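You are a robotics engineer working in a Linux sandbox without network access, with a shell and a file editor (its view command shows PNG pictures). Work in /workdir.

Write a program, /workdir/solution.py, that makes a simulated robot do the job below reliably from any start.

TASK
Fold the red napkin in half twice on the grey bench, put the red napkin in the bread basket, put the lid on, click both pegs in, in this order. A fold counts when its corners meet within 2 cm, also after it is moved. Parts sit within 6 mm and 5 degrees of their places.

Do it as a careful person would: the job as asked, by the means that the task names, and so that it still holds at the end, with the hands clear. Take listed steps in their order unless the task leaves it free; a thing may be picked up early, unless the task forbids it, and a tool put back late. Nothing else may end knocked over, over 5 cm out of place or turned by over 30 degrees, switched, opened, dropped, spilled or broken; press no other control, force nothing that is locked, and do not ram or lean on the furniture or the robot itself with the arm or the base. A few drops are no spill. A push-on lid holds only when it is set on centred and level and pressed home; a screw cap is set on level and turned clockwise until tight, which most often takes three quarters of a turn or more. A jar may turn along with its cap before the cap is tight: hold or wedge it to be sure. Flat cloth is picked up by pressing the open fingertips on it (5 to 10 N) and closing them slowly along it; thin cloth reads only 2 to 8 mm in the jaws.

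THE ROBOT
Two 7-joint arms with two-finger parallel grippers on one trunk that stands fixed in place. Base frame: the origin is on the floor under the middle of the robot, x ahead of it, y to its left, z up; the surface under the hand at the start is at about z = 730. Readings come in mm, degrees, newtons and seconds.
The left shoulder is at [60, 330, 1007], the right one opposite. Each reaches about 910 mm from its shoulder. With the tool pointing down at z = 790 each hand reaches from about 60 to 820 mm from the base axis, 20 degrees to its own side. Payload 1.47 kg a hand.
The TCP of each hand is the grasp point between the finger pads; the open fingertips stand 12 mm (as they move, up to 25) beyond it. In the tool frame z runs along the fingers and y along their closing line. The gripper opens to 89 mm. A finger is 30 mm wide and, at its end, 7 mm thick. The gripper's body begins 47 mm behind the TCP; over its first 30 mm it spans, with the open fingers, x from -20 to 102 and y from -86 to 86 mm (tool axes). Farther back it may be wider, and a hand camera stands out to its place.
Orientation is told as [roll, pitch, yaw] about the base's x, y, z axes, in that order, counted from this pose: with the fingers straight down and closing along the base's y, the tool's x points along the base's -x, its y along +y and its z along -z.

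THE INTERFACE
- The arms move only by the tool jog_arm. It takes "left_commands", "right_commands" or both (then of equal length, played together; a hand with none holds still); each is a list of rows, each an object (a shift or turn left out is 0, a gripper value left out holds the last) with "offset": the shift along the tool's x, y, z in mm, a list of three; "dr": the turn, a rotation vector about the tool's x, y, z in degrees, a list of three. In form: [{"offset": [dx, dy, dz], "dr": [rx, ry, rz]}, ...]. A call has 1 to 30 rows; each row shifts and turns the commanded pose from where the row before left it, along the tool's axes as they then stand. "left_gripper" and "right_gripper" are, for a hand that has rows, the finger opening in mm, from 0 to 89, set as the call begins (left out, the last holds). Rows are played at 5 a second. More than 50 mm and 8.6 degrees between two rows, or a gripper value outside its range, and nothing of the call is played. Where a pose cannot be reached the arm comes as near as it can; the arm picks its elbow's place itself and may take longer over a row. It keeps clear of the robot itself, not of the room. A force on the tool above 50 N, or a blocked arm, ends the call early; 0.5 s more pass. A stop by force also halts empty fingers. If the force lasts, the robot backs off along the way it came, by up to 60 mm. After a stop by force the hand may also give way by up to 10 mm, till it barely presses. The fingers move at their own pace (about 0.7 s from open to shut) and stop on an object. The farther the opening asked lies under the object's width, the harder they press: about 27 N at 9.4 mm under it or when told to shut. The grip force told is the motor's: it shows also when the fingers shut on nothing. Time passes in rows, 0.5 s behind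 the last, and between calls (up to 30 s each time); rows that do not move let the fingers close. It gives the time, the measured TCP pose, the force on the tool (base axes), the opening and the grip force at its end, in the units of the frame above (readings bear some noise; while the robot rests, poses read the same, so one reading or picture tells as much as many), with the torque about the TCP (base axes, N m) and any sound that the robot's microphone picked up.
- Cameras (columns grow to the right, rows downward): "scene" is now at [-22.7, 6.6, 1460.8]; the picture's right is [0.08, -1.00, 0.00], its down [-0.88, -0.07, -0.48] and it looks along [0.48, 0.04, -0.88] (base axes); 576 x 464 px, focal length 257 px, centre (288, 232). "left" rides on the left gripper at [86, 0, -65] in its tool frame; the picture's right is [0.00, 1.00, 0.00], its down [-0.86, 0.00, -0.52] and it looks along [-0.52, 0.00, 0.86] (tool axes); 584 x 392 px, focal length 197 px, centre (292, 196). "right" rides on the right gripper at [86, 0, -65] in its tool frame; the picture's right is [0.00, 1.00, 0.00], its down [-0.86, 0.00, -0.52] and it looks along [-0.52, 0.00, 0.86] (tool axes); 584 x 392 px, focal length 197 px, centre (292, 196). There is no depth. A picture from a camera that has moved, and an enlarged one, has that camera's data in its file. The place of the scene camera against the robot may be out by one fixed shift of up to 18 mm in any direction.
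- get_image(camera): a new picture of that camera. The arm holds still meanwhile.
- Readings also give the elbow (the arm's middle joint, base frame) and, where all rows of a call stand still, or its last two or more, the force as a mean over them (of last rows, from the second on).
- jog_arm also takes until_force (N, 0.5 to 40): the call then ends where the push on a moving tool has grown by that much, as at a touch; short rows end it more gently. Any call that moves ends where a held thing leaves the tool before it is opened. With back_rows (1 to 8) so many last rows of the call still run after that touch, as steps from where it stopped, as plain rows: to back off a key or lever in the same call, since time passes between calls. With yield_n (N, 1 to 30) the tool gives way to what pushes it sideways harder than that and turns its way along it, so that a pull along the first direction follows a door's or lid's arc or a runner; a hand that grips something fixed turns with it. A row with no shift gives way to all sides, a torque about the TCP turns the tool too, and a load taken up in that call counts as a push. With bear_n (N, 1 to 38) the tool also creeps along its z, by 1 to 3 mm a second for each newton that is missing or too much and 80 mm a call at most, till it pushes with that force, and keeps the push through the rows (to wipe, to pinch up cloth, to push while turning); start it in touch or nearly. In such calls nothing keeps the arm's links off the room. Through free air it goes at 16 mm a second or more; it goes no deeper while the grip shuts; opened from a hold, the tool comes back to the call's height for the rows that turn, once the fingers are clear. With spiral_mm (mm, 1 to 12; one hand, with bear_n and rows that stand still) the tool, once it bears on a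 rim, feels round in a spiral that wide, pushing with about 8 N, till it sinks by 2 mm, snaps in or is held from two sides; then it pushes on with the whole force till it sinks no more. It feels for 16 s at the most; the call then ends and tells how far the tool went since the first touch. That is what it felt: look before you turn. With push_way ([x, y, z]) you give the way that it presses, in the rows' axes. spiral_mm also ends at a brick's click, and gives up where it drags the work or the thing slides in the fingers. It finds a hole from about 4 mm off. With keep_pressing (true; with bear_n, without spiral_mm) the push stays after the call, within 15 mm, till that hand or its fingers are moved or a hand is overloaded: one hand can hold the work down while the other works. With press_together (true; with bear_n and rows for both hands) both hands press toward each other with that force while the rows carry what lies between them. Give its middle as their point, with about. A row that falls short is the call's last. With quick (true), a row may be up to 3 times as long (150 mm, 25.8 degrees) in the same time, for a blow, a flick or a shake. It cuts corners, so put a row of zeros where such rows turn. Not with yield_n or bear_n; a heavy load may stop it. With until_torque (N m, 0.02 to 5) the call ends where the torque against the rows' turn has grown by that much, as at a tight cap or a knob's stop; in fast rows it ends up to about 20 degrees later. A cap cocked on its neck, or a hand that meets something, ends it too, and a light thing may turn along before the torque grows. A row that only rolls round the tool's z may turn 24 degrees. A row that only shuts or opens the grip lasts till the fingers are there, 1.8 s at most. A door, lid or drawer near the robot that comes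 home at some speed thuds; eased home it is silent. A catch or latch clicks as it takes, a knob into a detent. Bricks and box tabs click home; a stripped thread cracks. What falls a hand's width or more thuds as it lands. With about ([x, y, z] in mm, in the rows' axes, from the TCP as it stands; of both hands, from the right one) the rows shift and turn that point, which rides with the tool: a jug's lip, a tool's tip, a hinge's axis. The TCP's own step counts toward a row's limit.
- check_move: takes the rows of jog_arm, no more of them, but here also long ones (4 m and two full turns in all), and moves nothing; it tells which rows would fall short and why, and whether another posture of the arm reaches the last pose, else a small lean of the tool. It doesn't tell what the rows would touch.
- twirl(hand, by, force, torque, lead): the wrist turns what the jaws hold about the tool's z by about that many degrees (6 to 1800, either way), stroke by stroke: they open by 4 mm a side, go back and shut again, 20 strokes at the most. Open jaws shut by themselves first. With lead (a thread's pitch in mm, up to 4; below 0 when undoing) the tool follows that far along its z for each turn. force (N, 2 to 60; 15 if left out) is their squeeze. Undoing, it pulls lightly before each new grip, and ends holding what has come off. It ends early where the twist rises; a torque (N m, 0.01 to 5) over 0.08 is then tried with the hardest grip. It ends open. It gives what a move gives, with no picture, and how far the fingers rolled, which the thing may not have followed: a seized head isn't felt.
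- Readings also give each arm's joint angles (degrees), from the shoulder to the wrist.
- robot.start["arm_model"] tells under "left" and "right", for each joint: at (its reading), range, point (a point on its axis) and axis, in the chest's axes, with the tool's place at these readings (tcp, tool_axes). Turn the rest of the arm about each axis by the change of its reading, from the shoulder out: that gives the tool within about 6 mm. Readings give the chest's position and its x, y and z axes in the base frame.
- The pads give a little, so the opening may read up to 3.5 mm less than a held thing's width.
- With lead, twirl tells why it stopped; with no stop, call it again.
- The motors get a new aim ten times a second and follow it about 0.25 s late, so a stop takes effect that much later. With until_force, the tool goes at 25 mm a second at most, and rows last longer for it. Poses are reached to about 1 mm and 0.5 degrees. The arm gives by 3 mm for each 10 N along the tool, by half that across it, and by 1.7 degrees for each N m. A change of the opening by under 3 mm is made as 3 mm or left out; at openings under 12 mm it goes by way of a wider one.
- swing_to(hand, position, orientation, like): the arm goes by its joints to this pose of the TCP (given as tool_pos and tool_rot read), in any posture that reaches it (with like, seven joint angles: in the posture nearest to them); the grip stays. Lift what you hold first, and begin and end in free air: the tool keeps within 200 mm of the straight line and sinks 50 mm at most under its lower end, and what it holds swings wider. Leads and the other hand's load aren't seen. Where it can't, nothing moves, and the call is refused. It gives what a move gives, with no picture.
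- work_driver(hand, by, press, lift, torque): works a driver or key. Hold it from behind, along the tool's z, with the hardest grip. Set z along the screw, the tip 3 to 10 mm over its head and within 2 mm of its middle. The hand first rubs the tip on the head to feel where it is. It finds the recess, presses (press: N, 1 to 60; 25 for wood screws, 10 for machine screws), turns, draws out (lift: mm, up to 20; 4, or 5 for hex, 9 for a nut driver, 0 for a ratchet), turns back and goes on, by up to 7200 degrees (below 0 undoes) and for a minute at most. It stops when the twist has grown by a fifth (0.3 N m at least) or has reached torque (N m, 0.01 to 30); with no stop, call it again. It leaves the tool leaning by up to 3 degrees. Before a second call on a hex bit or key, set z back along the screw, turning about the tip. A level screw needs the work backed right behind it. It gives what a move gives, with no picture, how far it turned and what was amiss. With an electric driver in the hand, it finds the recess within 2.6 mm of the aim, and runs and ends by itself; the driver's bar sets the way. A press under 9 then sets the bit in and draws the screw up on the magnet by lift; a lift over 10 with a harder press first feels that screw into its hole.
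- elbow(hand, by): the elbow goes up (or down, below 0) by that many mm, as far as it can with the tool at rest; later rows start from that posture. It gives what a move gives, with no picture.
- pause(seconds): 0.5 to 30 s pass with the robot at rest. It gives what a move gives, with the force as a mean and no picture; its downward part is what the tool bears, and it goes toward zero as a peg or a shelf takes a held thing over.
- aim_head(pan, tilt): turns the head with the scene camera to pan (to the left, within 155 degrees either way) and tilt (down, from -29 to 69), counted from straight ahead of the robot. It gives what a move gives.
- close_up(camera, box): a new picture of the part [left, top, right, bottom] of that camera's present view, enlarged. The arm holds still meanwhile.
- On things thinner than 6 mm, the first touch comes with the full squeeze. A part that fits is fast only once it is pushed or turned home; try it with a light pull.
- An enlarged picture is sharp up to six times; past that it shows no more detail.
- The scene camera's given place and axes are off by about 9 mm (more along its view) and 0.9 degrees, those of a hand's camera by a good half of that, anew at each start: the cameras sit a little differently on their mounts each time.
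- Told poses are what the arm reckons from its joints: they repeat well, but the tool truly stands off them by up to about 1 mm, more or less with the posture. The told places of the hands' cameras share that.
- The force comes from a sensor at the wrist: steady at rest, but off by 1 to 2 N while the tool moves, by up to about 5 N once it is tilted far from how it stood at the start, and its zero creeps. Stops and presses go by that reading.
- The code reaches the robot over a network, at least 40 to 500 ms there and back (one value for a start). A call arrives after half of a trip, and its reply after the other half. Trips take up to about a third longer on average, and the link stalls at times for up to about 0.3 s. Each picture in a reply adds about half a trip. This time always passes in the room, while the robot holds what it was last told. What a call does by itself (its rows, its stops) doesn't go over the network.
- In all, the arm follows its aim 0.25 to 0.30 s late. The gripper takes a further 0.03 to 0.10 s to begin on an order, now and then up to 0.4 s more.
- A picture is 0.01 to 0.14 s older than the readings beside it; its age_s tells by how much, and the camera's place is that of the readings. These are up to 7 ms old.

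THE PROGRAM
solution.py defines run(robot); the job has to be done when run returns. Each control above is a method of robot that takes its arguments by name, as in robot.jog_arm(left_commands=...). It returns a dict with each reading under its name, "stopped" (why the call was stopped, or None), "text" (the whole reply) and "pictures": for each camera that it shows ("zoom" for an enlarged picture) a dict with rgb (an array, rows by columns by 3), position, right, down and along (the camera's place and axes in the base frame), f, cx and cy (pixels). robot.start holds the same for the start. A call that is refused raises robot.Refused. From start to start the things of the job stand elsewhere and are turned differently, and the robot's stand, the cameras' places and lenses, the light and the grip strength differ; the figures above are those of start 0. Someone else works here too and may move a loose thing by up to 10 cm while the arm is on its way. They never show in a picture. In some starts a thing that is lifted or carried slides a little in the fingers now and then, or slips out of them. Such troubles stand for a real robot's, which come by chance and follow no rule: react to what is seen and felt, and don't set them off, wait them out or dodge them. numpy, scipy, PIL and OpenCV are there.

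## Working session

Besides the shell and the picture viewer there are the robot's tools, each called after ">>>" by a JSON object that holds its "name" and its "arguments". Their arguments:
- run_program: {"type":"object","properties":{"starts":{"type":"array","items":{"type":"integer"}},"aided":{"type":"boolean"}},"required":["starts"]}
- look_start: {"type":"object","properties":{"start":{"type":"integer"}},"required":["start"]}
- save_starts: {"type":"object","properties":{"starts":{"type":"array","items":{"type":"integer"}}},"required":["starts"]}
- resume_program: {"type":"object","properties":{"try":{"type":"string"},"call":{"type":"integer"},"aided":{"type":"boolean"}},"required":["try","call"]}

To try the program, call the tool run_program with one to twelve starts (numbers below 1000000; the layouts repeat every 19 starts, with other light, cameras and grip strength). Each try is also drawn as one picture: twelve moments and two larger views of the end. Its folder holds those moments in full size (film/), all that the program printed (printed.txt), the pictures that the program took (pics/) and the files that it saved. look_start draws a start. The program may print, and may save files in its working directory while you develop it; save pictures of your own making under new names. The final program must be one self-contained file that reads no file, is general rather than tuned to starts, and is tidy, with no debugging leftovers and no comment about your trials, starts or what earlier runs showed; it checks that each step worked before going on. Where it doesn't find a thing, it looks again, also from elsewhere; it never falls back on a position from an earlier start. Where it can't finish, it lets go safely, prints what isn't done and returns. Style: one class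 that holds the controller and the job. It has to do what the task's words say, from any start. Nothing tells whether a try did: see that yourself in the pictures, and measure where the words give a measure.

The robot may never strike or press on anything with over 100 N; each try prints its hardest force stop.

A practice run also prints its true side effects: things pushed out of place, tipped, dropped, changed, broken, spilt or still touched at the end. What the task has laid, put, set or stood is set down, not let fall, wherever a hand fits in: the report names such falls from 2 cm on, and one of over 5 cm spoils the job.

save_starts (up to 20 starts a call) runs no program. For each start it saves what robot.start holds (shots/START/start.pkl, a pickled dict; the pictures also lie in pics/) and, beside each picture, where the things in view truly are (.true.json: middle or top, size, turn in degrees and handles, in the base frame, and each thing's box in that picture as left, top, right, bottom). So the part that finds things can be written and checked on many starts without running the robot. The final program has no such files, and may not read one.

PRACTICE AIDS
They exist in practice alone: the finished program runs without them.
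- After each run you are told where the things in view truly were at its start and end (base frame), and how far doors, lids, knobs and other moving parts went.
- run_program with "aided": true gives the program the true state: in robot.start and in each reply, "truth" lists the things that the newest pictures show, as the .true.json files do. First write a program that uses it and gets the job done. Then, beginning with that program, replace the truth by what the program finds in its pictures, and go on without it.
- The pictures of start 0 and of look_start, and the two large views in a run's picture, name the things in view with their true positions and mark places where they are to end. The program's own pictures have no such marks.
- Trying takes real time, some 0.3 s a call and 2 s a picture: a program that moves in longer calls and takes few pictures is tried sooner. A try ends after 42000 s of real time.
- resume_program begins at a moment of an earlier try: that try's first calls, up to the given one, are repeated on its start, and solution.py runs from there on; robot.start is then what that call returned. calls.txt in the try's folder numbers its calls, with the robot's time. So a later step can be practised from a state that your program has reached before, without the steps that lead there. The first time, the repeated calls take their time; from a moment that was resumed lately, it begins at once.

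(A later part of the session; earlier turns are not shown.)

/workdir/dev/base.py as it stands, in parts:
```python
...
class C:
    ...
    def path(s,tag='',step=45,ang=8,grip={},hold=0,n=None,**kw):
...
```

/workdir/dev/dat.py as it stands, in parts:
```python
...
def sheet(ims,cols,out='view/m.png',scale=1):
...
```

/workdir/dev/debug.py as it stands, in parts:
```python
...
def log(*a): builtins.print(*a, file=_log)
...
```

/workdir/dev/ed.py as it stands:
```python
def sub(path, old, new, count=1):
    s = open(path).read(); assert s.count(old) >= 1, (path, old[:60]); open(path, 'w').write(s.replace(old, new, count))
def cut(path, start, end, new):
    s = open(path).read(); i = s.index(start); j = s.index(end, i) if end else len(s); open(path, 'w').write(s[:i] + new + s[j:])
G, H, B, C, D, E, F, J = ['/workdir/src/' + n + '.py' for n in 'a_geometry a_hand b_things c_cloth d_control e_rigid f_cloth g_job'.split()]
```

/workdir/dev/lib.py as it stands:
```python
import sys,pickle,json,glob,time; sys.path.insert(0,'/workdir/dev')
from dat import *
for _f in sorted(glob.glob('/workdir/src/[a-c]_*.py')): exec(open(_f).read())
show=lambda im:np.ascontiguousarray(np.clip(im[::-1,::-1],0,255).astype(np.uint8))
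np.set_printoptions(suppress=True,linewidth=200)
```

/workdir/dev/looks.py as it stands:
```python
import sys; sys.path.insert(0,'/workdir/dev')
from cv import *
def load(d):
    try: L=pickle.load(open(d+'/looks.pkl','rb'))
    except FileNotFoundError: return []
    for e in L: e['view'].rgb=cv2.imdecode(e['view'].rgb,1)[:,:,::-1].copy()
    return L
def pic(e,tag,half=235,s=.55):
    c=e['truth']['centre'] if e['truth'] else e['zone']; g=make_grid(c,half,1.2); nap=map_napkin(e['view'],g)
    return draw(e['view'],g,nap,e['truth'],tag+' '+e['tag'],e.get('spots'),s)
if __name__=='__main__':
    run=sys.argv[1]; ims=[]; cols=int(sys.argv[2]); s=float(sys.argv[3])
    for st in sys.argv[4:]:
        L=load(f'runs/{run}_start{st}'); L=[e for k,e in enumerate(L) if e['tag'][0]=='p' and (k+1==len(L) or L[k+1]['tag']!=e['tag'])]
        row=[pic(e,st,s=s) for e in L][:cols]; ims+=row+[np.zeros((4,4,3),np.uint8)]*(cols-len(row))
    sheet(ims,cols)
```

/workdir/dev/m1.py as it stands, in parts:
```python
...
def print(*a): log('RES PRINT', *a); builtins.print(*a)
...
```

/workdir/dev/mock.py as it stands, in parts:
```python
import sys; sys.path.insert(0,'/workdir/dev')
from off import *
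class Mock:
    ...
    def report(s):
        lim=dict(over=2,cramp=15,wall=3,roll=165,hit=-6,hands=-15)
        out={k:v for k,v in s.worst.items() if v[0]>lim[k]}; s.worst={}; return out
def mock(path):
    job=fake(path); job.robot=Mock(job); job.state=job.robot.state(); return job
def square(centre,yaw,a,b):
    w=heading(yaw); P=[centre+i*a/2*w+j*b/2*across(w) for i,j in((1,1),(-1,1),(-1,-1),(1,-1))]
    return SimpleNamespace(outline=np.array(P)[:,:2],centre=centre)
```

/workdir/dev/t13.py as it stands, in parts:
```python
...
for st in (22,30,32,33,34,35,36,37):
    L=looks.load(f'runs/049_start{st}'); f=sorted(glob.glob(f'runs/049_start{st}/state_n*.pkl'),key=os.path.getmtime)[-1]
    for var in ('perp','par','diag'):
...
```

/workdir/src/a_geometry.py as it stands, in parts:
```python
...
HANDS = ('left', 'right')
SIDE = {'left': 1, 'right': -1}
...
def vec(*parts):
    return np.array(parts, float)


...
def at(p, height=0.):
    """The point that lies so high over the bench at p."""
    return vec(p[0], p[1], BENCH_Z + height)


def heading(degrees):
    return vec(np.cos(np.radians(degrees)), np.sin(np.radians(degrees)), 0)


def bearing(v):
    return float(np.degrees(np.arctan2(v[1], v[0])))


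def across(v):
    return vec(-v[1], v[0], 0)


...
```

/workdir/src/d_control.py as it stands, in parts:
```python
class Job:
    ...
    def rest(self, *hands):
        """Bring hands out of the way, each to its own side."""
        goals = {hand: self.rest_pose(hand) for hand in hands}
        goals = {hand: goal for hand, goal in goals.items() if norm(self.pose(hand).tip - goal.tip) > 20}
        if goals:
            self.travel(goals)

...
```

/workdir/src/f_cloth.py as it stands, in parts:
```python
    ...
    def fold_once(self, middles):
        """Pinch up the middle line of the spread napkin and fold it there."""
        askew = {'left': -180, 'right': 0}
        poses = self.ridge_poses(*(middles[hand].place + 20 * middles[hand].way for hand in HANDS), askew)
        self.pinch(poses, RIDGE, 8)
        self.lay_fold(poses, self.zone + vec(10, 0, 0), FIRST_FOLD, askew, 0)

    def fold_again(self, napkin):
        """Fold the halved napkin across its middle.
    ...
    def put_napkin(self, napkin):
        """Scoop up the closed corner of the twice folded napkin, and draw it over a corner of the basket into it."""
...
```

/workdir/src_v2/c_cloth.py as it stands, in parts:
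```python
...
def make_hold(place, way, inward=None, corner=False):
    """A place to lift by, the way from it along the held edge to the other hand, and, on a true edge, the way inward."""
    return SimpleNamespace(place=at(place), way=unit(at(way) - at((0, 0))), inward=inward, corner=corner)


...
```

```bash
cd /workdir; cat dev/off.py; python3 - <<'EOF'
import sys; sys.path.insert(0, '/workdir/dev')
from ed import *
sub('dev/mock.py', "    return SimpleNamespace(outline=np.array(P)[:,:2],centre=centre)", "    return SimpleNamespace(outline=np.vstack([np.linspace(P[k],P[(k+1)%4],100) for k in range(4)])[:,:2],centre=centre)")
EOF
cat > dev/t14.py <<'EOF'
import sys; sys.path.insert(0,'/workdir/dev')
import os
from mock import *
for d in sorted(glob.glob('runs/058_*'))+sorted(glob.glob('runs/049_start3[2-7]')):
    st=d.split('start')[-1]; f=sorted(glob.glob(d+'/state_n*.pkl'),key=os.path.getmtime)[-1]
    job=mock(f); job.taken={}; z=job.zone
    job.fold_once({h:make_hold(z+vec(0,SIDE[h]*170,0),vec(0,-SIDE[h],0)) for h in HANDS}); g=job.heap[0]; print(st,'zone',z[:2],'b',job.basket.centre[:2].round(),round(job.basket.yaw),'f1',g-z[:2],job.robot.report()); job.rest(*HANDS)
    job.robot.report(); job.fold_again(square(at(g),60,177,349)); g=job.heap[0]; print('   f2',g-z[:2],job.robot.report()); job.rest(*HANDS)
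    job.robot.report(); job.robot.but=[job.basket]; job.put_napkin(square(at(g),0,177,177)); r=job.robot.report(); job.rest(*HANDS)
    if r: print('   put',r)
EOF
python3 dev/t14.py
```

```text
from lib import *
for _f in [1]: exec(''.join(open(f).read() for f in sorted(glob.glob('/workdir/src/[d-y]_*.py'))))
def fake(path):
    job=Job(SimpleNamespace(start={})); vars(job).update(pickle.load(open(path,'rb'))); return job
20 zone [481.5   0. ] b [ 464. -423.] 100 f1 [-10. -20.] {}
   f2 [85.  0.] {}
21 zone [506.5  -2.5] b [ 602. -344.] 116 f1 [10.  0.] {}
   f2 [85.  0.] {}
22 zone [456.5 -26. ] b [ 458. -446.] 44 f1 [-30.   0.] {}
   f2 [85.  0.] {}
23 zone [506.5  65. ] b [ 598. -229.] 178 f1 [-10.  40.] {'hit': (-4, [506.0, -85.0, 786.0], 90, [0.0, 0.0])}
   f2 [85.  0.] {}
24 zone [530.5  -7. ] b [ 653. -404.] 139 f1 [10.  0.] {}
   f2 [85.  0.] {}
25 zone [457.5  75. ] b [ 448. -278.] -127 f1 [-30. -20.] {}
   f2 [85.  0.] {}
26 zone [481.5  47. ] b [ 571. -301.] 59 f1 [-10.  20.] {}
   f2 [85.  0.] {}
27 zone [606. -55.] b [ 653. -430.] -25 f1 [ 30. -20.] {}
   f2 [45. 20.] {}
28 zone [456.5 143. ] b [ 380. -209.] -99 f1 [-10. -40.] {}
   f2 [85.  0.] {'cramp': (20, [446.0, 207.0, 755.0], 270, [28.0, -14.0]), 'roll': (167, [413.0, 45.0, 825.0], 60, [7.0, 12.0])}
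29 zone [481.5   0. ] b [ 584. -372.] 155 f1 [-10.   0.] {}
   f2 [85.  0.] {}
30 zone [530.5  -9. ] b [ 631. -362.] 93 f1 [10. 20.] {}
   f2 [85.  0.] {}
31 zone [481.5  50. ] b [ 549. -293.] 135 f1 [30. 20.] {}
   f2 [85.  0.] {}
32 zone [456.5  52. ] b [ 409. -264.] -176 f1 [-10.  20.] {}
   f2 [85.  0.] {}
33 zone [457.5 -65. ] b [ 366. -413.] 107 f1 [-30.   0.] {}
   f2 [85.  0.] {}
34 zone [505.5 -25. ] b [ 622. -371.] 116 f1 [10.  0.] {}
   f2 [85.  0.] {}
35 zone [506.5   1.5] b [ 500. -342.] 80 f1 [10.  0.] {}
   f2 [85.  0.] {}
36 zone [457.5   0. ] b [ 364. -409.] 99 f1 [-30.   0.] {}
   f2 [85.  0.] {}
37 zone [505.5 -14. ] b [ 506. -442.] 92 f1 [-10. -20.] {}
   f2 [85.  0.] {}
```

>>> {"name": "run_program", "arguments": {"starts": [20,21,22,23,24,25,26,27,28,29,30,31], "aided": true}}

```text
start 20: the program ran to its end; ended at 470 s after 199 calls; force stops 0; side effects: none; picture: runs/089_start20/film.png
truly, at the start (base frame, mm): red napkin middle [487.0, -15.0, 752.0], its own corners [[581.0, 15.0, 745.0], [512.0, -66.0, 731.0], [494.0, -62.0, 778.0], [433.0, 114.0, 731.0]], 26% lying open; grey bench top [525.0, 40.0, 730.0], turned -90.0 degrees; bread basket top [464.0, -425.0, 734.0], turned -170.0 degrees; bread basket middle [464.0, -425.0, 757.0], turned -170.0 degrees; woven basket lid middle [439.0, 481.0, 757.0], turned -178.0 degrees; red lid peg middle [617.0, 142.0, 740.0], turned 132.0 degrees; red lid peg middle [373.0, 201.0, 740.0], turned 159.0 degrees
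truly, at the end (base frame, mm): red napkin middle [381.0, -23.0, 743.0], its own corners [[339.0, -85.0, 731.0], [266.0, 87.0, 731.0], [276.0, 74.0, 742.0], [527.0, -21.0, 733.0]], 42% lying open; grey bench top [525.0, 40.0, 730.0], turned -90.0 degrees; bread basket top [464.0, -425.0, 734.0], turned -170.0 degrees; bread basket middle [464.0, -425.0, 757.0], turned -170.0 degrees; woven basket lid middle [439.0, 481.0, 757.0], turned -178.0 degrees; red lid peg middle [673.0, 258.0, 741.0], turned 92.0 degrees; red lid peg middle [373.0, 252.0, 741.0], turned -91.0 degrees
Trying again: the napkin was not caught
ERR

start 21: the program ran to its end; ended at 547 s after 237 calls; force stops 0; side effects: none; picture: runs/089_start21/film.png
truly, at the start (base frame, mm): red napkin middle [526.0, -34.0, 748.0], its own corners [[641.0, 12.0, 734.0], [553.0, -87.0, 731.0], [552.0, -162.0, 749.0], [427.0, 89.0, 731.0]], 32% lying open; bread basket top [602.0, -346.0, 734.0], turned -153.0 degrees; bread basket middle [602.0, -346.0, 757.0], turned -153.0 degrees; woven basket lid middle [458.0, 342.0, 757.0], turned 16.0 degrees; red lid peg middle [607.0, 93.0, 740.0], turned 148.0 degrees; red lid peg middle [692.0, 43.0, 740.0], turned -157.0 degrees
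truly, at the end (base frame, mm): red napkin middle [614.0, 0.0, 738.0], its own corners [[619.0, -152.0, 731.0], [684.0, 173.0, 734.0], [682.0, 173.0, 733.0], [525.0, -77.0, 731.0]], 38% lying open; grey bench top [575.0, -10.0, 730.0], turned -90.0 degrees; bread basket top [602.0, -346.0, 734.0], turned -153.0 degrees; bread basket middle [602.0, -346.0, 757.0], turned -153.0 degrees; woven basket lid middle [458.0, 370.0, 757.0], turned 16.0 degrees; red lid peg middle [716.0, 246.0, 741.0], turned -91.0 degrees; red lid peg middle [708.0, 313.0, 741.0], turned 91.0 degrees
truly, parts that move: second right window handle turns from 0 (shut) to 90 (open) degrees: 0 at the start, 0 to 0 on the way, 0 at the end; second left window handle turns from 0 (shut) to 90 (open) degrees: 0 at the start, 0 to 0 on the way, 0 at the end
ERR

start 22: the program ran to its end; ended at 567 s after 240 calls; force stops 0; side effects: none; picture: runs/089_start22/film.png
truly, at the start (base frame, mm): red napkin middle [404.0, 1.0, 751.0], its own corners [[472.0, 85.0, 732.0], [430.0, -34.0, 730.0], [445.0, -37.0, 731.0], [356.0, 54.0, 731.0]], 20% lying open; grey bench top [475.0, -10.0, 730.0], turned -90.0 degrees; bread basket top [458.0, -444.0, 734.0], turned 134.0 degrees; bread basket middle [458.0, -444.0, 757.0], turned 134.0 degrees; woven basket lid middle [377.0, 337.0, 757.0], turned -94.0 degrees; red lid peg middle [705.0, 162.0, 740.0], turned 73.0 degrees; red lid peg middle [691.0, 292.0, 740.0], turned 101.0 degrees
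truly, at the end (base frame, mm): red napkin middle [391.0, -30.0, 732.0], its own corners [[274.0, -178.0, 731.0], [243.0, 149.0, 743.0], [579.0, 116.0, 731.0], [536.0, -218.0, 737.0]], 92% lying open; grey bench top [475.0, -10.0, 730.0], turned -90.0 degrees; bread basket top [458.0, -444.0, 734.0], turned 134.0 degrees; bread basket middle [458.0, -444.0, 757.0], turned 134.0 degrees; woven basket lid middle [377.0, 337.0, 757.0], turned -94.0 degrees; red lid peg middle [621.0, 221.0, 741.0], turned 78.0 degrees; red lid peg middle [691.0, 292.0, 740.0], turned 101.0 degrees
Trying again: the peg was missed
Trying again: stopped in row 9 (right hand): the arm was blocked; the commanded pose is now the measured one
Trying again: stopped in row 1 (right hand): the arm was blocked (arm near the robot's body); the commanded pose is now the measured one
Trying again: stopped in row 1 (right hand): the arm was blocked (arm near the robot's body); the commanded pose is now the measured one
ERR

start 23: the program ran to its end; ended at 529 s after 228 calls; force stops 0; side effects: none; picture: runs/089_start23/film.png
truly, at the start (base frame, mm): red napkin middle [526.0, 38.0, 750.0], its own corners [[620.0, 85.0, 731.0], [551.0, -18.0, 731.0], [546.0, -89.0, 735.0], [436.0, 157.0, 731.0]], 30% lying open; grey bench top [575.0, 40.0, 730.0], turned -90.0 degrees; bread basket top [597.0, -228.0, 734.0], turned -92.0 degrees; bread basket middle [597.0, -228.0, 757.0], turned -92.0 degrees; woven basket lid middle [470.0, 400.0, 757.0], turned -95.0 degrees; red lid peg middle [524.0, 177.0, 740.0], turned -141.0 degrees; red lid peg middle [602.0, 145.0, 740.0], turned 126.0 degrees
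truly, at the end (base frame, mm): red napkin middle [608.0, 52.0, 743.0], its own corners [[680.0, -80.0, 731.0], [527.0, 15.0, 746.0], [673.0, 246.0, 763.0], [466.0, 86.0, 744.0]], 35% lying open; grey bench top [575.0, 40.0, 730.0], turned -90.0 degrees; bread basket top [597.0, -228.0, 734.0], turned -92.0 degrees; bread basket middle [597.0, -228.0, 757.0], turned -92.0 degrees; woven basket lid middle [472.0, 441.0, 757.0], turned -95.0 degrees; red lid peg middle [718.0, 313.0, 741.0], turned -91.0 degrees; red lid peg middle [670.0, 380.0, 741.0], turned 91.0 degrees
Trying again: the lid is no longer where it was
Trying again: the napkin was not caught
ERR

start 24: the program ran to its end; ended at 759 s after 358 calls; force stops 0; side effects: none; picture: runs/089_start24/film.png
truly, at the start (base frame, mm): red napkin middle [521.0, -2.0, 752.0], its own corners [[640.0, 37.0, 731.0], [553.0, -67.0, 731.0], [514.0, -139.0, 731.0], [433.0, 129.0, 731.0]], 32% lying open; grey bench top [625.0, -10.0, 730.0], turned -90.0 degrees; bread basket top [653.0, -404.0, 734.0], turned -131.0 degrees; bread basket middle [653.0, -404.0, 757.0], turned -131.0 degrees; woven basket lid middle [503.0, 380.0, 757.0], turned -88.0 degrees; red lid peg middle [751.0, 239.0, 740.0], turned -43.0 degrees; red lid peg middle [724.0, 111.0, 740.0], turned -176.0 degrees
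truly, at the end (base frame, mm): red napkin middle [651.0, -417.0, 741.0], its own corners [[650.0, -309.0, 743.0], [656.0, -303.0, 741.0], [653.0, -302.0, 737.0], [649.0, -299.0, 737.0]], 23% lying open; grey bench top [625.0, -10.0, 730.0], turned -90.0 degrees; bread basket middle [654.0, -404.0, 757.0], turned -131.0 degrees; woven basket lid middle [654.0, -404.0, 792.0], turned -131.0 degrees; red lid peg middle [763.0, -499.0, 775.0], turned 58.0 degrees; red lid peg middle [544.0, -309.0, 774.0], turned 34.0 degrees
truly, parts that move: second right window handle turns from 0 (shut) to 90 (open) degrees: 0 at the start, 0 to 0 on the way, 0 at the end; second left window handle turns from 0 (shut) to 90 (open) degrees: 0 at the start, 0 to 0 on the way, 0 at the end
Trying again: the napkin was not caught
Trying again: the lid slipped out
The job is done.

start 25: the program ran to its end; ended at 550 s after 226 calls; force stops 0; side effects: none; picture: runs/089_start25/film.png
truly, at the start (base frame, mm): red napkin middle [458.0, 159.0, 755.0], its own corners [[562.0, 190.0, 732.0], [476.0, 106.0, 730.0], [470.0, 123.0, 753.0], [383.0, 271.0, 731.0]], 27% lying open; grey bench top [475.0, 140.0, 730.0], turned -90.0 degrees; bread basket top [446.0, -278.0, 734.0], turned 143.0 degrees; bread basket middle [446.0, -278.0, 757.0], turned 143.0 degrees; woven basket lid middle [339.0, 449.0, 757.0], turned 6.0 degrees; red lid peg middle [582.0, 475.0, 740.0], turned 138.0 degrees; red lid peg middle [682.0, 176.0, 740.0], turned -163.0 degrees
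truly, at the end (base frame, mm): red napkin middle [412.0, 78.0, 731.0], its own corners [[584.0, 252.0, 733.0], [242.0, 241.0, 731.0], [240.0, -94.0, 736.0], [578.0, -80.0, 738.0]], 99% lying open; grey bench top [475.0, 140.0, 730.0], turned -90.0 degrees; bread basket top [446.0, -278.0, 734.0], turned 143.0 degrees; bread basket middle [446.0, -278.0, 757.0], turned 143.0 degrees; woven basket lid middle [339.0, 449.0, 757.0], turned 6.0 degrees; red lid peg middle [582.0, 475.0, 740.0], turned 138.0 degrees; red lid peg middle [623.0, 345.0, 741.0], turned -92.0 degrees
truly, parts that move: second left window handle turns from 0 (shut) to 90 (open) degrees: 0 at the start, 0 to 0 on the way, 0 at the end; second right window handle turns from 0 (shut) to 90 (open) degrees: 0 at the start, 0 to 0 on the way, 0 at the end
ERR

start 26: the program ran to its end; ended at 552 s after 259 calls; force stops 0; side effects: none; picture: runs/089_start26/film.png
truly, at the start (base frame, mm): red napkin middle [433.0, 115.0, 750.0], its own corners [[538.0, 172.0, 735.0], [468.0, 65.0, 731.0], [461.0, 59.0, 758.0], [303.0, 229.0, 731.0]], 31% lying open; grey bench top [525.0, 140.0, 730.0], turned -90.0 degrees; bread basket top [569.0, -302.0, 734.0], turned -31.0 degrees; bread basket middle [569.0, -302.0, 757.0], turned -31.0 degrees; woven basket lid middle [417.0, 485.0, 757.0], turned 6.0 degrees; red lid peg middle [606.0, 457.0, 740.0], turned 66.0 degrees; red lid peg middle [790.0, 425.0, 740.0], turned -79.0 degrees
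truly, at the end (base frame, mm): red napkin middle [569.0, -304.0, 742.0], its own corners [[559.0, -188.0, 738.0], [548.0, -188.0, 738.0], [558.0, -195.0, 738.0], [562.0, -192.0, 738.0]], 24% lying open; grey bench top [525.0, 140.0, 730.0], turned -90.0 degrees; bread basket middle [563.0, -296.0, 757.0], turned -34.0 degrees; woven basket lid middle [563.0, -295.0, 792.0], turned -34.0 degrees; red lid peg middle [481.0, -416.0, 775.0], turned 172.0 degrees; red lid peg middle [645.0, -176.0, 775.0], turned -42.0 degrees
Trying again: the knob was missed
Trying again: a hand does not get to its place
The job is done.

start 27: the program ran to its end; ended at 768 s after 400 calls; force stops 0; side effects: bread napkin on the floor; picture: runs/089_start27/film.png
truly, at the start (base frame, mm): red napkin middle [694.0, -37.0, 753.0], its own corners [[778.0, 8.0, 731.0], [728.0, -110.0, 731.0], [712.0, -175.0, 731.0], [622.0, 50.0, 731.0]], 30% lying open; grey bench top [725.0, -60.0, 730.0], turned -90.0 degrees; bread basket top [651.0, -429.0, 734.0], turned -115.0 degrees; bread basket middle [651.0, -429.0, 757.0], turned -115.0 degrees; woven basket lid middle [683.0, 369.0, 757.0], turned 31.0 degrees; red lid peg middle [723.0, 25.0, 740.0], turned -171.0 degrees; red lid peg middle [647.0, 99.0, 740.0], turned 36.0 degrees
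truly, at the end (base frame, mm): red napkin middle [446.0, 20.0, 15.0], its own corners [[376.0, 92.0, 18.0], [488.0, 90.0, 1.0], [458.0, -34.0, 1.0], [384.0, 135.0, 5.0]], 26% lying open; grey bench top [725.0, -60.0, 730.0], turned -90.0 degrees; bread basket top [651.0, -429.0, 734.0], turned -115.0 degrees; bread basket middle [651.0, -429.0, 757.0], turned -115.0 degrees; woven basket lid middle [683.0, 369.0, 757.0], turned 31.0 degrees; red lid peg middle [612.0, -64.0, 741.0], turned 172.0 degrees; red lid peg middle [586.0, 198.0, 741.0], turned -44.0 degrees
truly, parts that move: second right window handle turns from 0 (shut) to 90 (open) degrees: 0 at the start, 0 to 0 on the way, 0 at the end; second left window handle turns from 0 (shut) to 90 (open) degrees: 0 at the start, 0 to 0 on the way, 0 at the end
Trying again: the peg was missed
Trying again: the napkin slipped out
Trying again: the napkin is not seen
Trying again: the napkin is not seen
Trying again: the napkin is not seen
Trying again: the napkin is not seen
Trying again: the napkin is not seen
Trying again: the napkin is not seen
Trying again: the napkin is not seen
Trying again: the napkin is not seen
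Trying again: the napkin is not seen
Trying again: the napkin is not seen
Trying again: the napkin is not seen
Trying again: the napkin is not seen
Trying again: the napkin is not seen
Trying again: the napkin is not seen
Trying again: the napkin is not seen
Trying again: the napkin is not seen
ERR

start 28: the program ran to its end; ended at 509 s after 241 calls; force stops 1, the hardest at 50 N; side effects: none; picture: runs/089_start28/film.png
truly, at the start (base frame, mm): red napkin middle [446.0, 128.0, 751.0], its own corners [[553.0, 190.0, 738.0], [494.0, 74.0, 731.0], [505.0, 88.0, 750.0], [309.0, 195.0, 731.0]], 28% lying open; grey bench top [475.0, 140.0, 730.0], turned -90.0 degrees; bread basket top [379.0, -209.0, 734.0], turned -9.0 degrees; bread basket middle [379.0, -209.0, 757.0], turned -9.0 degrees; woven basket lid middle [397.0, 599.0, 757.0], turned -107.0 degrees; red lid peg middle [365.0, 352.0, 740.0], turned 22.0 degrees; red lid peg middle [260.0, 217.0, 740.0], turned 82.0 degrees
truly, at the end (base frame, mm): red napkin middle [335.0, 148.0, 734.0], its own corners [[415.0, 227.0, 731.0], [419.0, 226.0, 732.0], [403.0, 239.0, 731.0], [396.0, 214.0, 731.0]], 26% lying open; grey bench top [475.0, 140.0, 730.0], turned -90.0 degrees; bread basket top [379.0, -209.0, 734.0], turned -9.0 degrees; bread basket middle [379.0, -209.0, 757.0], turned -9.0 degrees; woven basket lid middle [397.0, 599.0, 757.0], turned -107.0 degrees; red lid peg middle [377.0, 414.0, 741.0], turned 91.0 degrees; red lid peg middle [278.0, 399.0, 741.0], turned 92.0 degrees
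Trying again: the napkin was not caught
ERR

start 29: the program ran to its end; ended at 884 s after 461 calls; force stops 0; side effects: none; picture: runs/089_start29/film.png
truly, at the start (base frame, mm): red napkin middle [500.0, -1.0, 751.0], its own corners [[588.0, 59.0, 731.0], [526.0, -45.0, 731.0], [488.0, -45.0, 767.0], [422.0, 116.0, 731.0]], 28% lying open; grey bench top [525.0, 40.0, 730.0], turned -90.0 degrees; bread basket top [584.0, -372.0, 734.0], turned -115.0 degrees; bread basket middle [584.0, -372.0, 757.0], turned -115.0 degrees; woven basket lid middle [422.0, 401.0, 757.0], turned -99.0 degrees; red lid peg middle [373.0, 209.0, 740.0], turned 10.0 degrees; red lid peg middle [665.0, 147.0, 740.0], turned 152.0 degrees
truly, at the end (base frame, mm): red napkin middle [587.0, -382.0, 741.0], its own corners [[549.0, -275.0, 735.0], [552.0, -277.0, 738.0], [553.0, -273.0, 737.0], [559.0, -272.0, 735.0]], 24% lying open; grey bench top [525.0, 40.0, 730.0], turned -90.0 degrees; bread basket middle [586.0, -373.0, 757.0], turned -113.0 degrees; woven basket lid middle [586.0, -372.0, 792.0], turned -113.0 degrees; red lid peg middle [720.0, -429.0, 774.0], turned 82.0 degrees; red lid peg middle [452.0, -317.0, 774.0], turned 79.0 degrees
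truly, parts that move: second right window handle turns from 0 (shut) to 90 (open) degrees: 0 at the start, 0 to 0 on the way, 0 at the end; second left window handle turns from 0 (shut) to 90 (open) degrees: 0 at the start, 0 to 0 on the way, 0 at the end
Trying again: the peg does not click in
Trying again: the peg does not click in
Trying again: the peg does not click in
Trying again: the peg does not click in
Trying again: the peg does not click in
Trying again: the peg does not click in
Trying again: the peg does not click in
Trying again: the peg does not click in
Not done: click the second peg in

start 30: the program ran to its end; ended at 769 s after 361 calls; force stops 0; side effects: none; picture: runs/089_start30/film.png
truly, at the start (base frame, mm): red napkin middle [569.0, 9.0, 754.0], its own corners [[657.0, 98.0, 736.0], [614.0, -18.0, 731.0], [642.0, -4.0, 777.0], [515.0, 84.0, 731.0]], 22% lying open; bread basket top [631.0, -361.0, 734.0], turned 3.0 degrees; bread basket middle [631.0, -361.0, 757.0], turned 3.0 degrees; woven basket lid middle [511.0, 324.0, 757.0], turned -88.0 degrees; red lid peg middle [732.0, 328.0, 740.0], turned 2.0 degrees; red lid peg middle [820.0, 224.0, 740.0], turned 75.0 degrees
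truly, at the end (base frame, mm): red napkin middle [643.0, -370.0, 742.0], its own corners [[566.0, -288.0, 736.0], [564.0, -289.0, 735.0], [557.0, -299.0, 736.0], [561.0, -290.0, 736.0]], 23% lying open; grey bench top [625.0, -10.0, 730.0], turned -90.0 degrees; bread basket middle [631.0, -361.0, 757.0], turned 3.0 degrees; woven basket lid middle [631.0, -361.0, 792.0], turned -178.0 degrees; red lid peg middle [638.0, -506.0, 776.0], turned -13.0 degrees; red lid peg middle [625.0, -216.0, 774.0], turned 83.0 degrees
truly, parts that move: second right window handle turns from 0 (shut) to 90 (open) degrees: 0 at the start, 0 to 0 on the way, 0 at the end; second left window handle turns from 0 (shut) to 90 (open) degrees: 0 at the start, 0 to 0 on the way, 0 at the end
Trying again: the knob was missed
Trying again: the lid does not sink onto the basket
Trying again: the peg slipped out
Trying again: the peg slipped out
Trying again: the peg slipped out
The job is done.

start 31: the program ran to its end; ended at 571 s after 245 calls; force stops 0; side effects: none; picture: runs/089_start31/film.png
truly, at the start (base frame, mm): red napkin middle [487.0, 25.0, 752.0], its own corners [[596.0, 49.0, 731.0], [514.0, -28.0, 731.0], [513.0, -47.0, 752.0], [441.0, 119.0, 731.0]], 25% lying open; grey bench top [525.0, 40.0, 730.0], turned -90.0 degrees; bread basket top [549.0, -293.0, 734.0], turned -135.0 degrees; bread basket middle [549.0, -293.0, 757.0], turned -135.0 degrees; woven basket lid middle [550.0, 480.0, 757.0], turned -76.0 degrees; red lid peg middle [314.0, 85.0, 740.0], turned -36.0 degrees; red lid peg middle [293.0, 251.0, 740.0], turned 140.0 degrees
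truly, at the end (base frame, mm): red napkin middle [443.0, 54.0, 731.0], its own corners [[612.0, -121.0, 731.0], [613.0, 209.0, 731.0], [276.0, 231.0, 731.0], [302.0, -81.0, 732.0]], 100% lying open; grey bench top [525.0, 40.0, 730.0], turned -90.0 degrees; bread basket top [549.0, -293.0, 734.0], turned -135.0 degrees; bread basket middle [549.0, -293.0, 757.0], turned -135.0 degrees; woven basket lid middle [550.0, 480.0, 757.0], turned -76.0 degrees; red lid peg middle [382.0, 299.0, 741.0], turned -53.0 degrees; red lid peg middle [307.0, 303.0, 741.0], turned 92.0 degrees
ERR
```

```bash
cd /workdir; cat > res.sh <<'EOF'
#!/bin/bash
# res.sh RUN : one line a start
for d in runs/$1*; do echo -n "${d##*start}: "; grep "RES\|Error" $d/log.txt | grep -v "holds\|RES op\|cleared\|zone\|log(\|hanging\|RES half\|RES quarter\|RES stowed\|RES f[123]" | sed 's/RES //; s/call [0-9]* t [0-9]* sides.*open//; s/ top \([0-9]*\).0//; s/stopped in //; s/PRINT Trying again: /!/; s/=== //; s/call [0-9]* t [0-9]*//' | cut -c1-50 | tr -s ' ' | uniq | tr '\n' '|'; echo; done
EOF
./res.sh 089
```

```text
20: p0s 0.26|p1 0.69|p1s 0.74|p2 0.88|p2s 0.89|p3 0.97|half 6|quarter 13|stowed 20|p0s 0.16|!the napkin was not caught|p1s 0.16|p2 0.29|
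21: p0s 0.32|p1 0.77|p1s 0.81|p2 0.98|half 17|p1 0.5|p2 0.52|p3 0.52|p4 0.51|p5 0.57|p6 0.98|half 8|quarter 76|p1 0.48|
22: p0s 0.2|!the peg was missed|p0s 0.2|p1 0.44|p2 0.85|p2s 0.97|p3 0.97|!row 9 (right hand): the arm was blocked; the comm|!row 1 (right hand): the arm was blocked (arm near|p3s 0.98|half 19|p1 0.98|p1s 1.0|half 18|p1 0.97|p1s 1.0|half 19|p1 0.51|p2 0.52|
23: p0s 0.3|!the lid is no longer where it was|p0s 0.3|p1 0.27|p2 0.75|p2s 0.88|p3 0.96|p3s 0.99|half 7|quarter 32|p1 0.28|p2 0.27|p3 0.29|!the napkin was not caught|p4s 0.25|
24: p0s 0.32|p1 0.97|p1s 0.98|half 6|quarter 11|stowed 20|p0s 0.36|!the napkin was not caught|p1s 0.38|p2 0.79|p2s 0.89|p3 0.98|half 6|quarter 13|stowed 10|part True min 46|!the lid slipped out|part True min 50|part True min 53|part True min 57|PRINT The job is done.|
25: p0s 0.27|p1 0.48|p2 0.96|p2s 0.98|half 22|p1 0.49|p2 0.39|p3 0.36|p4 0.41|p5 0.54|p6 0.96|p6s 0.98|half 24|p1 0.97|
26: p0s 0.31|p1 0.75|p1s 0.82|p2 0.99|p2s 0.99|half 7|quarter 17|stowed 15|part True min 22|!the knob was missed|!a hand does not get to its place|part True min 26|part True min 29|part True min 36|PRINT The job is done.|
27: p0s 0.3|!the peg was missed|p0s 0.3|p1 0.7|p1s 0.78|p2 0.96|p2s 0.99|half 12|!the napkin slipped out|half 46|p1 0.24|!the napkin is not seen|
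28: p0s 0.28|p1 0.89|p1s 0.98|half 17|p1 0.51|!the napkin was not caught|p2s 0.37|p3 0.38|p4 0.41|p5 0.43|p6 0.5|p7 0.96|p7s 0.97|half 13|quarter 28|
29: p0s 0.28|p1 0.97|p1s 0.98|half 7|quarter 12|stowed 10|part True min 22|part True min 24|part True min 27|!the peg does not click in|part False min 54|PRINT Not done: click the second peg in|
30: p0s 0.22|p1 0.43|p2 0.97|p2s 0.97|p3 0.99|p3s 0.99|half 9|quarter 13|stowed 13|part True min 27|!the knob was missed|!the lid does not sink onto the basket|part True min 32|!the peg slipped out|part True min 40|!the peg slipped out|part True min 45|PRINT The job is done.|
31: p0s 0.25|p1 0.47|p2 0.67|p2s 0.71|p3 0.95|p3s 0.97|p4 0.97|p4s 1.0|p5 0.97|p5s 1.0|p6 0.97|p6s 1.0|p7 0.99|p7s 1.0|p8 0.98|p8s 0.98|p9 0.98|p9s 1.0|p10 0.99|p10s 1.0|p11 0.97|
```

```bash
cd /workdir; cat dev/cv.py; grep -h "RES hanging\|RES ===" runs/089_start2[1237]/log.txt | cut -c1-170; cat > dev/pre.py <<'EOF'
# pre.py RUN : the flat state before each first fold and the half after it
import sys; sys.path.insert(0,'/workdir/dev')
from looks import *
ims=[]
for d in sorted(glob.glob(f'runs/{sys.argv[1]}_*')):
    st=d.split('start')[-1]; L=load(d)
    for k,e in enumerate(L):
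        if e['tag']=='f1' and e['truth']:
            Q=np.array(e['truth']['own_corners']); D=spatial.distance.squareform(spatial.distance.pdist(Q)); err=np.sort(D,1)[:,1].max()
            if err>=float(sys.argv[2]): ims+=[pic(L[k-1],st,215,.9),pic(e,'%s %d'%(st,err),215,.9)]
sheet(ims,6)
EOF
python3 dev/pre.py 089 12
```

```text
from lib import *
def draw(view,grid,nap,truth=None,tag='',spots=None,s=1):
    im=np.clip(top_view(view,grid,2)[0],0,255).astype(np.uint8); im=cv2.resize(show(im),None,fx=s*grid.step,fy=s*grid.step,interpolation=cv2.INTER_AREA)
    def P(p):
        q=(vec(*grid.shape)-1-cells(grid,p))*s*grid.step; return int(q[1]),int(q[0])
    T=lambda t,p,c:cv2.putText(im,t,p,0,.38,c,1,cv2.LINE_AA)
    if nap is not None:
        for c in find_corners(nap):
            if c.fit<.5: continue
            T(f'{c.fit*100:.0f}',P(c.tip+vec(6,-6,0)),(255,255,0) if c.fit>.72 else (0,0,0))
            if c.fit<.65: continue
            for j in (0,1):
                cv2.line(im,P(c.tip),P(c.tip+25*c.ways[j]),(255,255,255) if c.cream[j] else (0,0,255),1,cv2.LINE_AA)
                for k in follow_edge(nap,c,j): cv2.circle(im,P(k.point),2,(0,255,0) if k.flat>.65 else (255,255,0) if k.flat>.45 else (0,0,0),-1)
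    if truth:
        for k,p in enumerate(truth['own_corners']): q=lift_to(view,p,2); cv2.circle(im,P(q),4,(0,255,255),1); T(str(k),P(q+vec(-14,-4,0)),(0,255,255))
    for p in spots or []: cv2.line(im,P(p.tip+25*heading(p.yaw+90)),P(p.tip-25*heading(p.yaw+90)),(255,0,255),2)
    T(tag+(f" a{nap.area/340**2:.2f}" if nap is not None else ''),(2,11),(255,255,255))
    return im
RES hanging [[438, 199, 29], [454, 215, 33], [742, 38, 29], [735, 40, 28]] max 344 open 0.1 top 199.0 op 2.4 2.4
RES === half 17
RES hanging [[746, 41, 34], [446, 202, 31], [442, 195, 26], [743, 38, 35]] max 340 open 0.1 top 202.0 op 2.4 2.4
RES === half 8
RES hanging [[753, 49, 11], [739, 71, 50], [754, 82, 44], [739, 42, 4]] max 58 open 0.08 top 199.0 op 2.7 2.4
RES === quarter 76
RES hanging [[345, 178, 26], [367, 186, 30], [645, 7, 29], [631, -4, 28]] max 345 open 0.11 top 197.0 op 2.4 2.0
RES === half 19
RES hanging [[344, 173, 25], [365, 185, 30], [655, 17, 28], [634, -9, 28]] max 347 open 0.1 top 197.0 op 2.0 2.0
RES === half 18
RES hanging [[343, 170, 25], [366, 185, 31], [648, 8, 29], [643, -2, 27]] max 345 open 0.1 top 197.0 op 2.0 2.4
RES === half 19
RES hanging [[414, 314, 23], [428, 323, 28], [725, 158, 31], [712, 145, 25]] max 348 open 0.11 top 196.0 op 2.0 2.0
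RES === half 7
RES hanging [[726, 157, 25], [714, 158, 35], [739, 160, 29], [735, 155, 27]] max 25 open 0.06 top 201.0 op 3.6 2.7
RES === quarter 32
RES hanging [[567, 143, 30], [847, -53, 39], [857, -60, 36], [564, 117, 27]] max 354 open 0.12 top 202.0 op 2.4 2.4
RES === half 12
RES hanging [[700, -44, 2], [797, -77, 5], [805, -108, 1], [695, -75, 5]] max 122 open 0.13 top 187.0 op 0.0 2.4
RES === half 46
```

View /workdir/view/m.png

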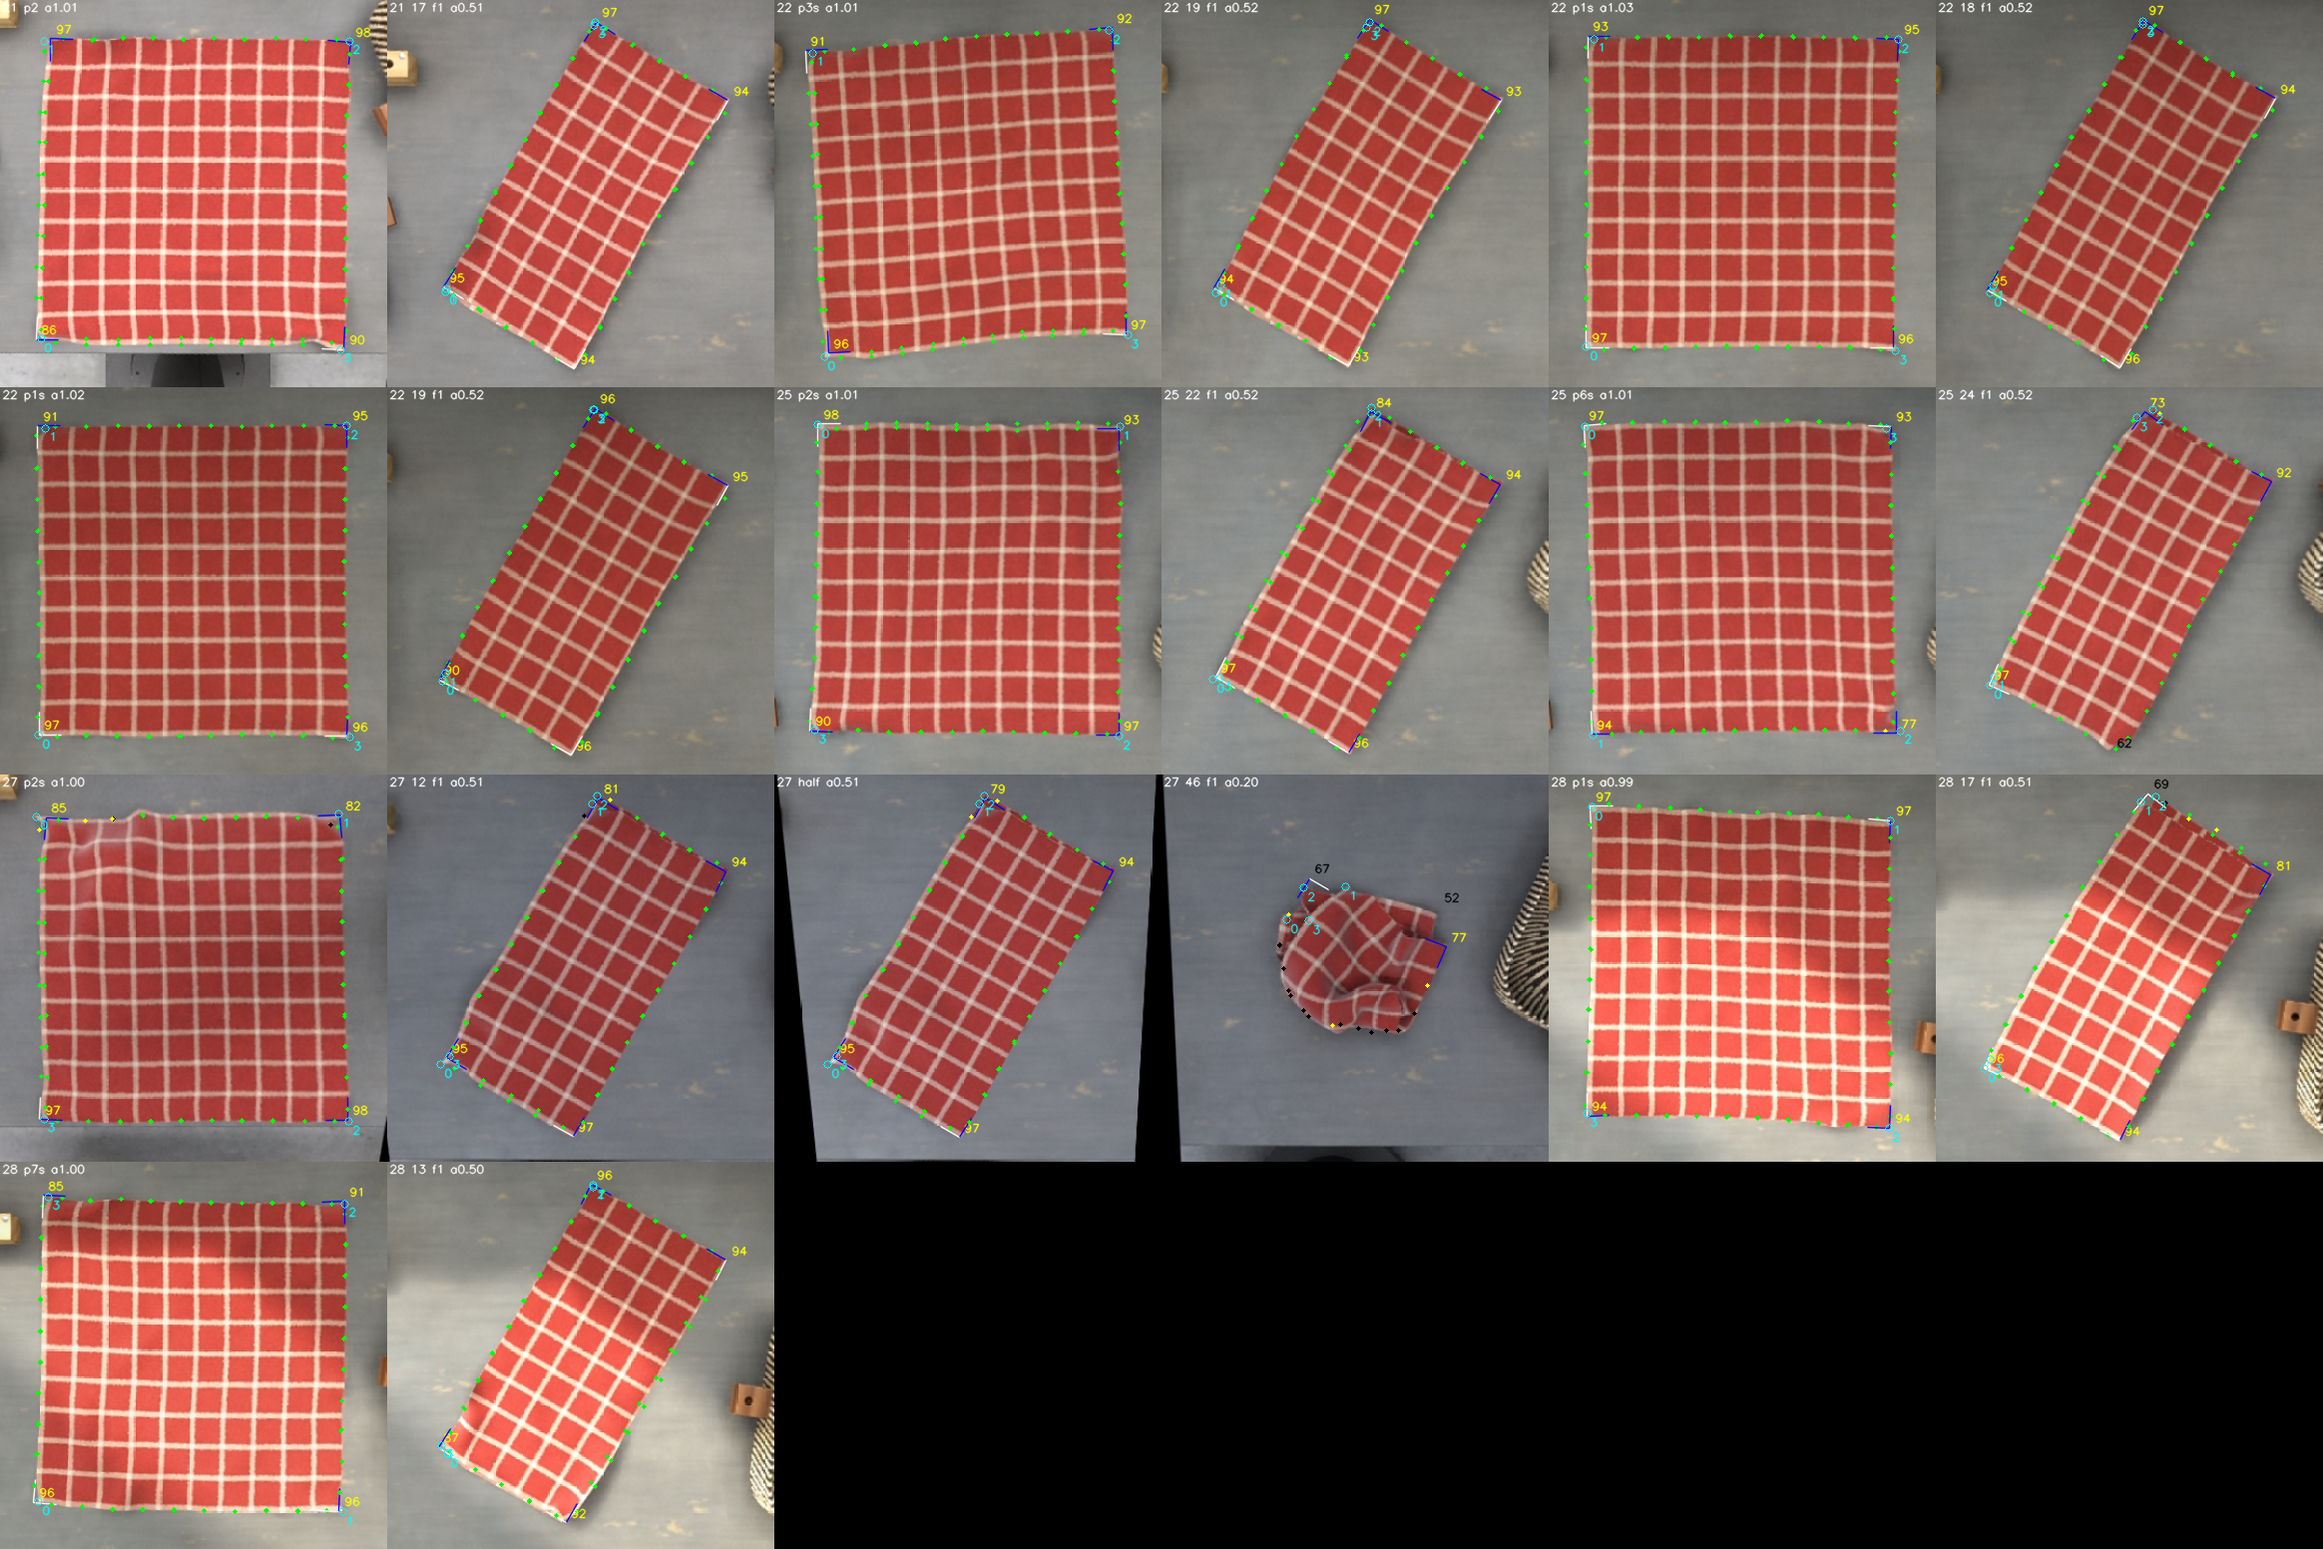

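```bash
cd /workdir; cat > dev/corn.py <<'EOF'
# corn.py RUN tag,tag : true corners about their mean, in the napkin's frame
import sys; sys.path.insert(0,'/workdir/dev')
from looks import *
for d in sorted(glob.glob(f'runs/{sys.argv[1]}_*')):
    st=d.split('start')[-1]
    try: L=pickle.load(open(d+'/looks.pkl','rb'))
    except: continue
    for k,e in enumerate(L):
        if e['tag'] in sys.argv[2].split(',') and e['truth']:
            Q=np.array(e['truth']['own_corners']); D=spatial.distance.squareform(spatial.distance.pdist(Q))
            c=np.array(e['truth']['centre'])
            w=heading(60 if e['tag']=='half' else 0 if e['tag']=='quarter' else bearing(Q.mean(0)-c)-45)
            err=np.sort(D,1)[:,1].max() if e['tag']=='half' else D.max()
            print(st,e['tag'],int(err),[[int((q-c)@w),int((q-c)@across(w)),int(q[2]-730)] for q in Q])
EOF
python3 dev/corn.py 089 half,quarter,stowed; python3 dev/corn.py 058 half | sed 's/^/old /'
```

```text
20 half 6 [[84, 174, 1], [80, -167, 5], [76, -168, 3], [81, 169, 1]]
20 quarter 13 [[74, 85, 1], [72, 86, 8], [77, 80, 5], [81, 79, 1]]
20 stowed 20 [[79, 90, 5], [74, 71, 12], [76, 75, 10], [81, 77, 5]]
21 half 17 [[74, 170, 1], [71, 163, 17], [80, -173, 2], [79, -169, 1]]
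21 half 8 [[81, -169, 11], [76, 169, 1], [75, 171, 1], [78, -171, 4]]
21 quarter 76 [[100, 61, 8], [47, 101, 1], [67, 93, 1], [104, 50, 8]]
22 half 19 [[77, 173, 1], [74, 159, 14], [80, -173, 1], [80, -167, 1]]
22 half 18 [[77, 173, 1], [75, 161, 15], [81, -173, 1], [80, -170, 1]]
22 half 19 [[76, 174, 1], [74, 160, 15], [81, -172, 1], [82, -172, 1]]
23 half 7 [[79, 174, 1], [81, 167, 3], [78, -173, 7], [72, -170, 3]]
23 quarter 32 [[80, 85, 1], [51, 70, 0], [77, 88, 8], [80, 83, 3]]
24 half 6 [[80, 173, 4], [79, -166, 5], [77, -172, 1], [75, 170, 3]]
24 quarter 11 [[73, 84, 1], [72, 86, 7], [78, 83, 2], [80, 80, 1]]
24 stowed 20 [[75, 89, 5], [72, 74, 10], [81, 77, 9], [82, 70, 5]]
24 half 6 [[82, -172, 7], [79, -172, 6], [76, 171, 5], [79, 166, 9]]
24 quarter 13 [[74, 91, 7], [79, 85, 6], [77, 83, 1], [67, 86, 1]]
24 stowed 10 [[75, 78, 13], [83, 77, 11], [82, 81, 7], [81, 85, 7]]
25 half 22 [[79, 171, 8], [72, -163, 20], [79, -175, 2], [74, 167, 7]]
25 half 24 [[73, 176, 8], [75, 168, 1], [71, -178, 1], [80, -157, 11]]
26 half 7 [[75, 176, 1], [81, 171, 1], [81, -173, 1], [80, -170, 1]]
26 quarter 17 [[79, 86, 1], [65, 90, 1], [80, 83, 3], [80, 82, 2]]
26 stowed 15 [[83, 80, 8], [75, 88, 9], [77, 77, 8], [82, 74, 8]]
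27 half 12 [[79, 170, 4], [78, -164, 2], [79, -174, 1], [76, 158, 1]]
27 half 46 [[91, -8, 1], [52, -72, 3], [87, -46, 20], [70, -19, 0]]
28 half 17 [[82, 178, 1], [79, -166, 2], [69, -179, 1], [81, 166, 1]]
28 half 13 [[72, 170, 1], [80, -169, 1], [81, -171, 1], [81, 162, 7]]
28 quarter 28 [[78, 79, 1], [81, 81, 1], [78, 84, 1], [54, 73, 1]]
29 half 7 [[79, 176, 2], [81, -166, 1], [79, -171, 1], [77, 169, 1]]
29 quarter 12 [[73, 86, 1], [71, 88, 3], [77, 85, 3], [81, 81, 1]]
29 stowed 10 [[77, 83, 5], [77, 79, 8], [80, 80, 7], [83, 75, 5]]
30 half 9 [[72, 174, 5], [75, 168, 11], [81, -172, 1], [79, -167, 1]]
30 quarter 13 [[79, 80, 1], [67, 86, 1], [72, 90, 1], [78, 84, 1]]
30 stowed 13 [[82, 75, 6], [81, 76, 5], [71, 83, 6], [80, 80, 6]]
old 20 half 4 [[109, -153, 1], [-187, 14, 4], [-184, 18, 3], [110, -153, 1]]
old 21 half 8 [[112, -158, 1], [104, -155, 5], [-191, 18, 5], [-187, 18, 4]]
old 22 half 20 [[110, -151, 15], [-174, 16, 15], [-190, 19, 1], [109, -151, 1]]
old 24 half 4 [[108, -155, 6], [-185, 13, 3], [-187, 17, 2], [110, -154, 4]]
old 26 half 8 [[-190, 16, 5], [-184, 19, 1], [108, -153, 1], [107, -152, 3]]
old 27 half 10 [[113, -156, 6], [104, -152, 3], [-191, 18, 10], [-183, 17, 8]]
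old 28 half 6 [[112, -153, 1], [108, -154, 1], [-191, 17, 8], [-187, 17, 4]]
old 29 half 9 [[112, -156, 1], [-185, 14, 5], [-188, 21, 1], [105, -153, 1]]
old 30 half 24 [[112, -153, 1], [101, -145, 22], [-192, 19, 1], [-185, 16, 1]]
old 31 half 12 [[-189, 20, 1], [109, -153, 2], [112, -149, 3], [-177, 23, 2]]
```

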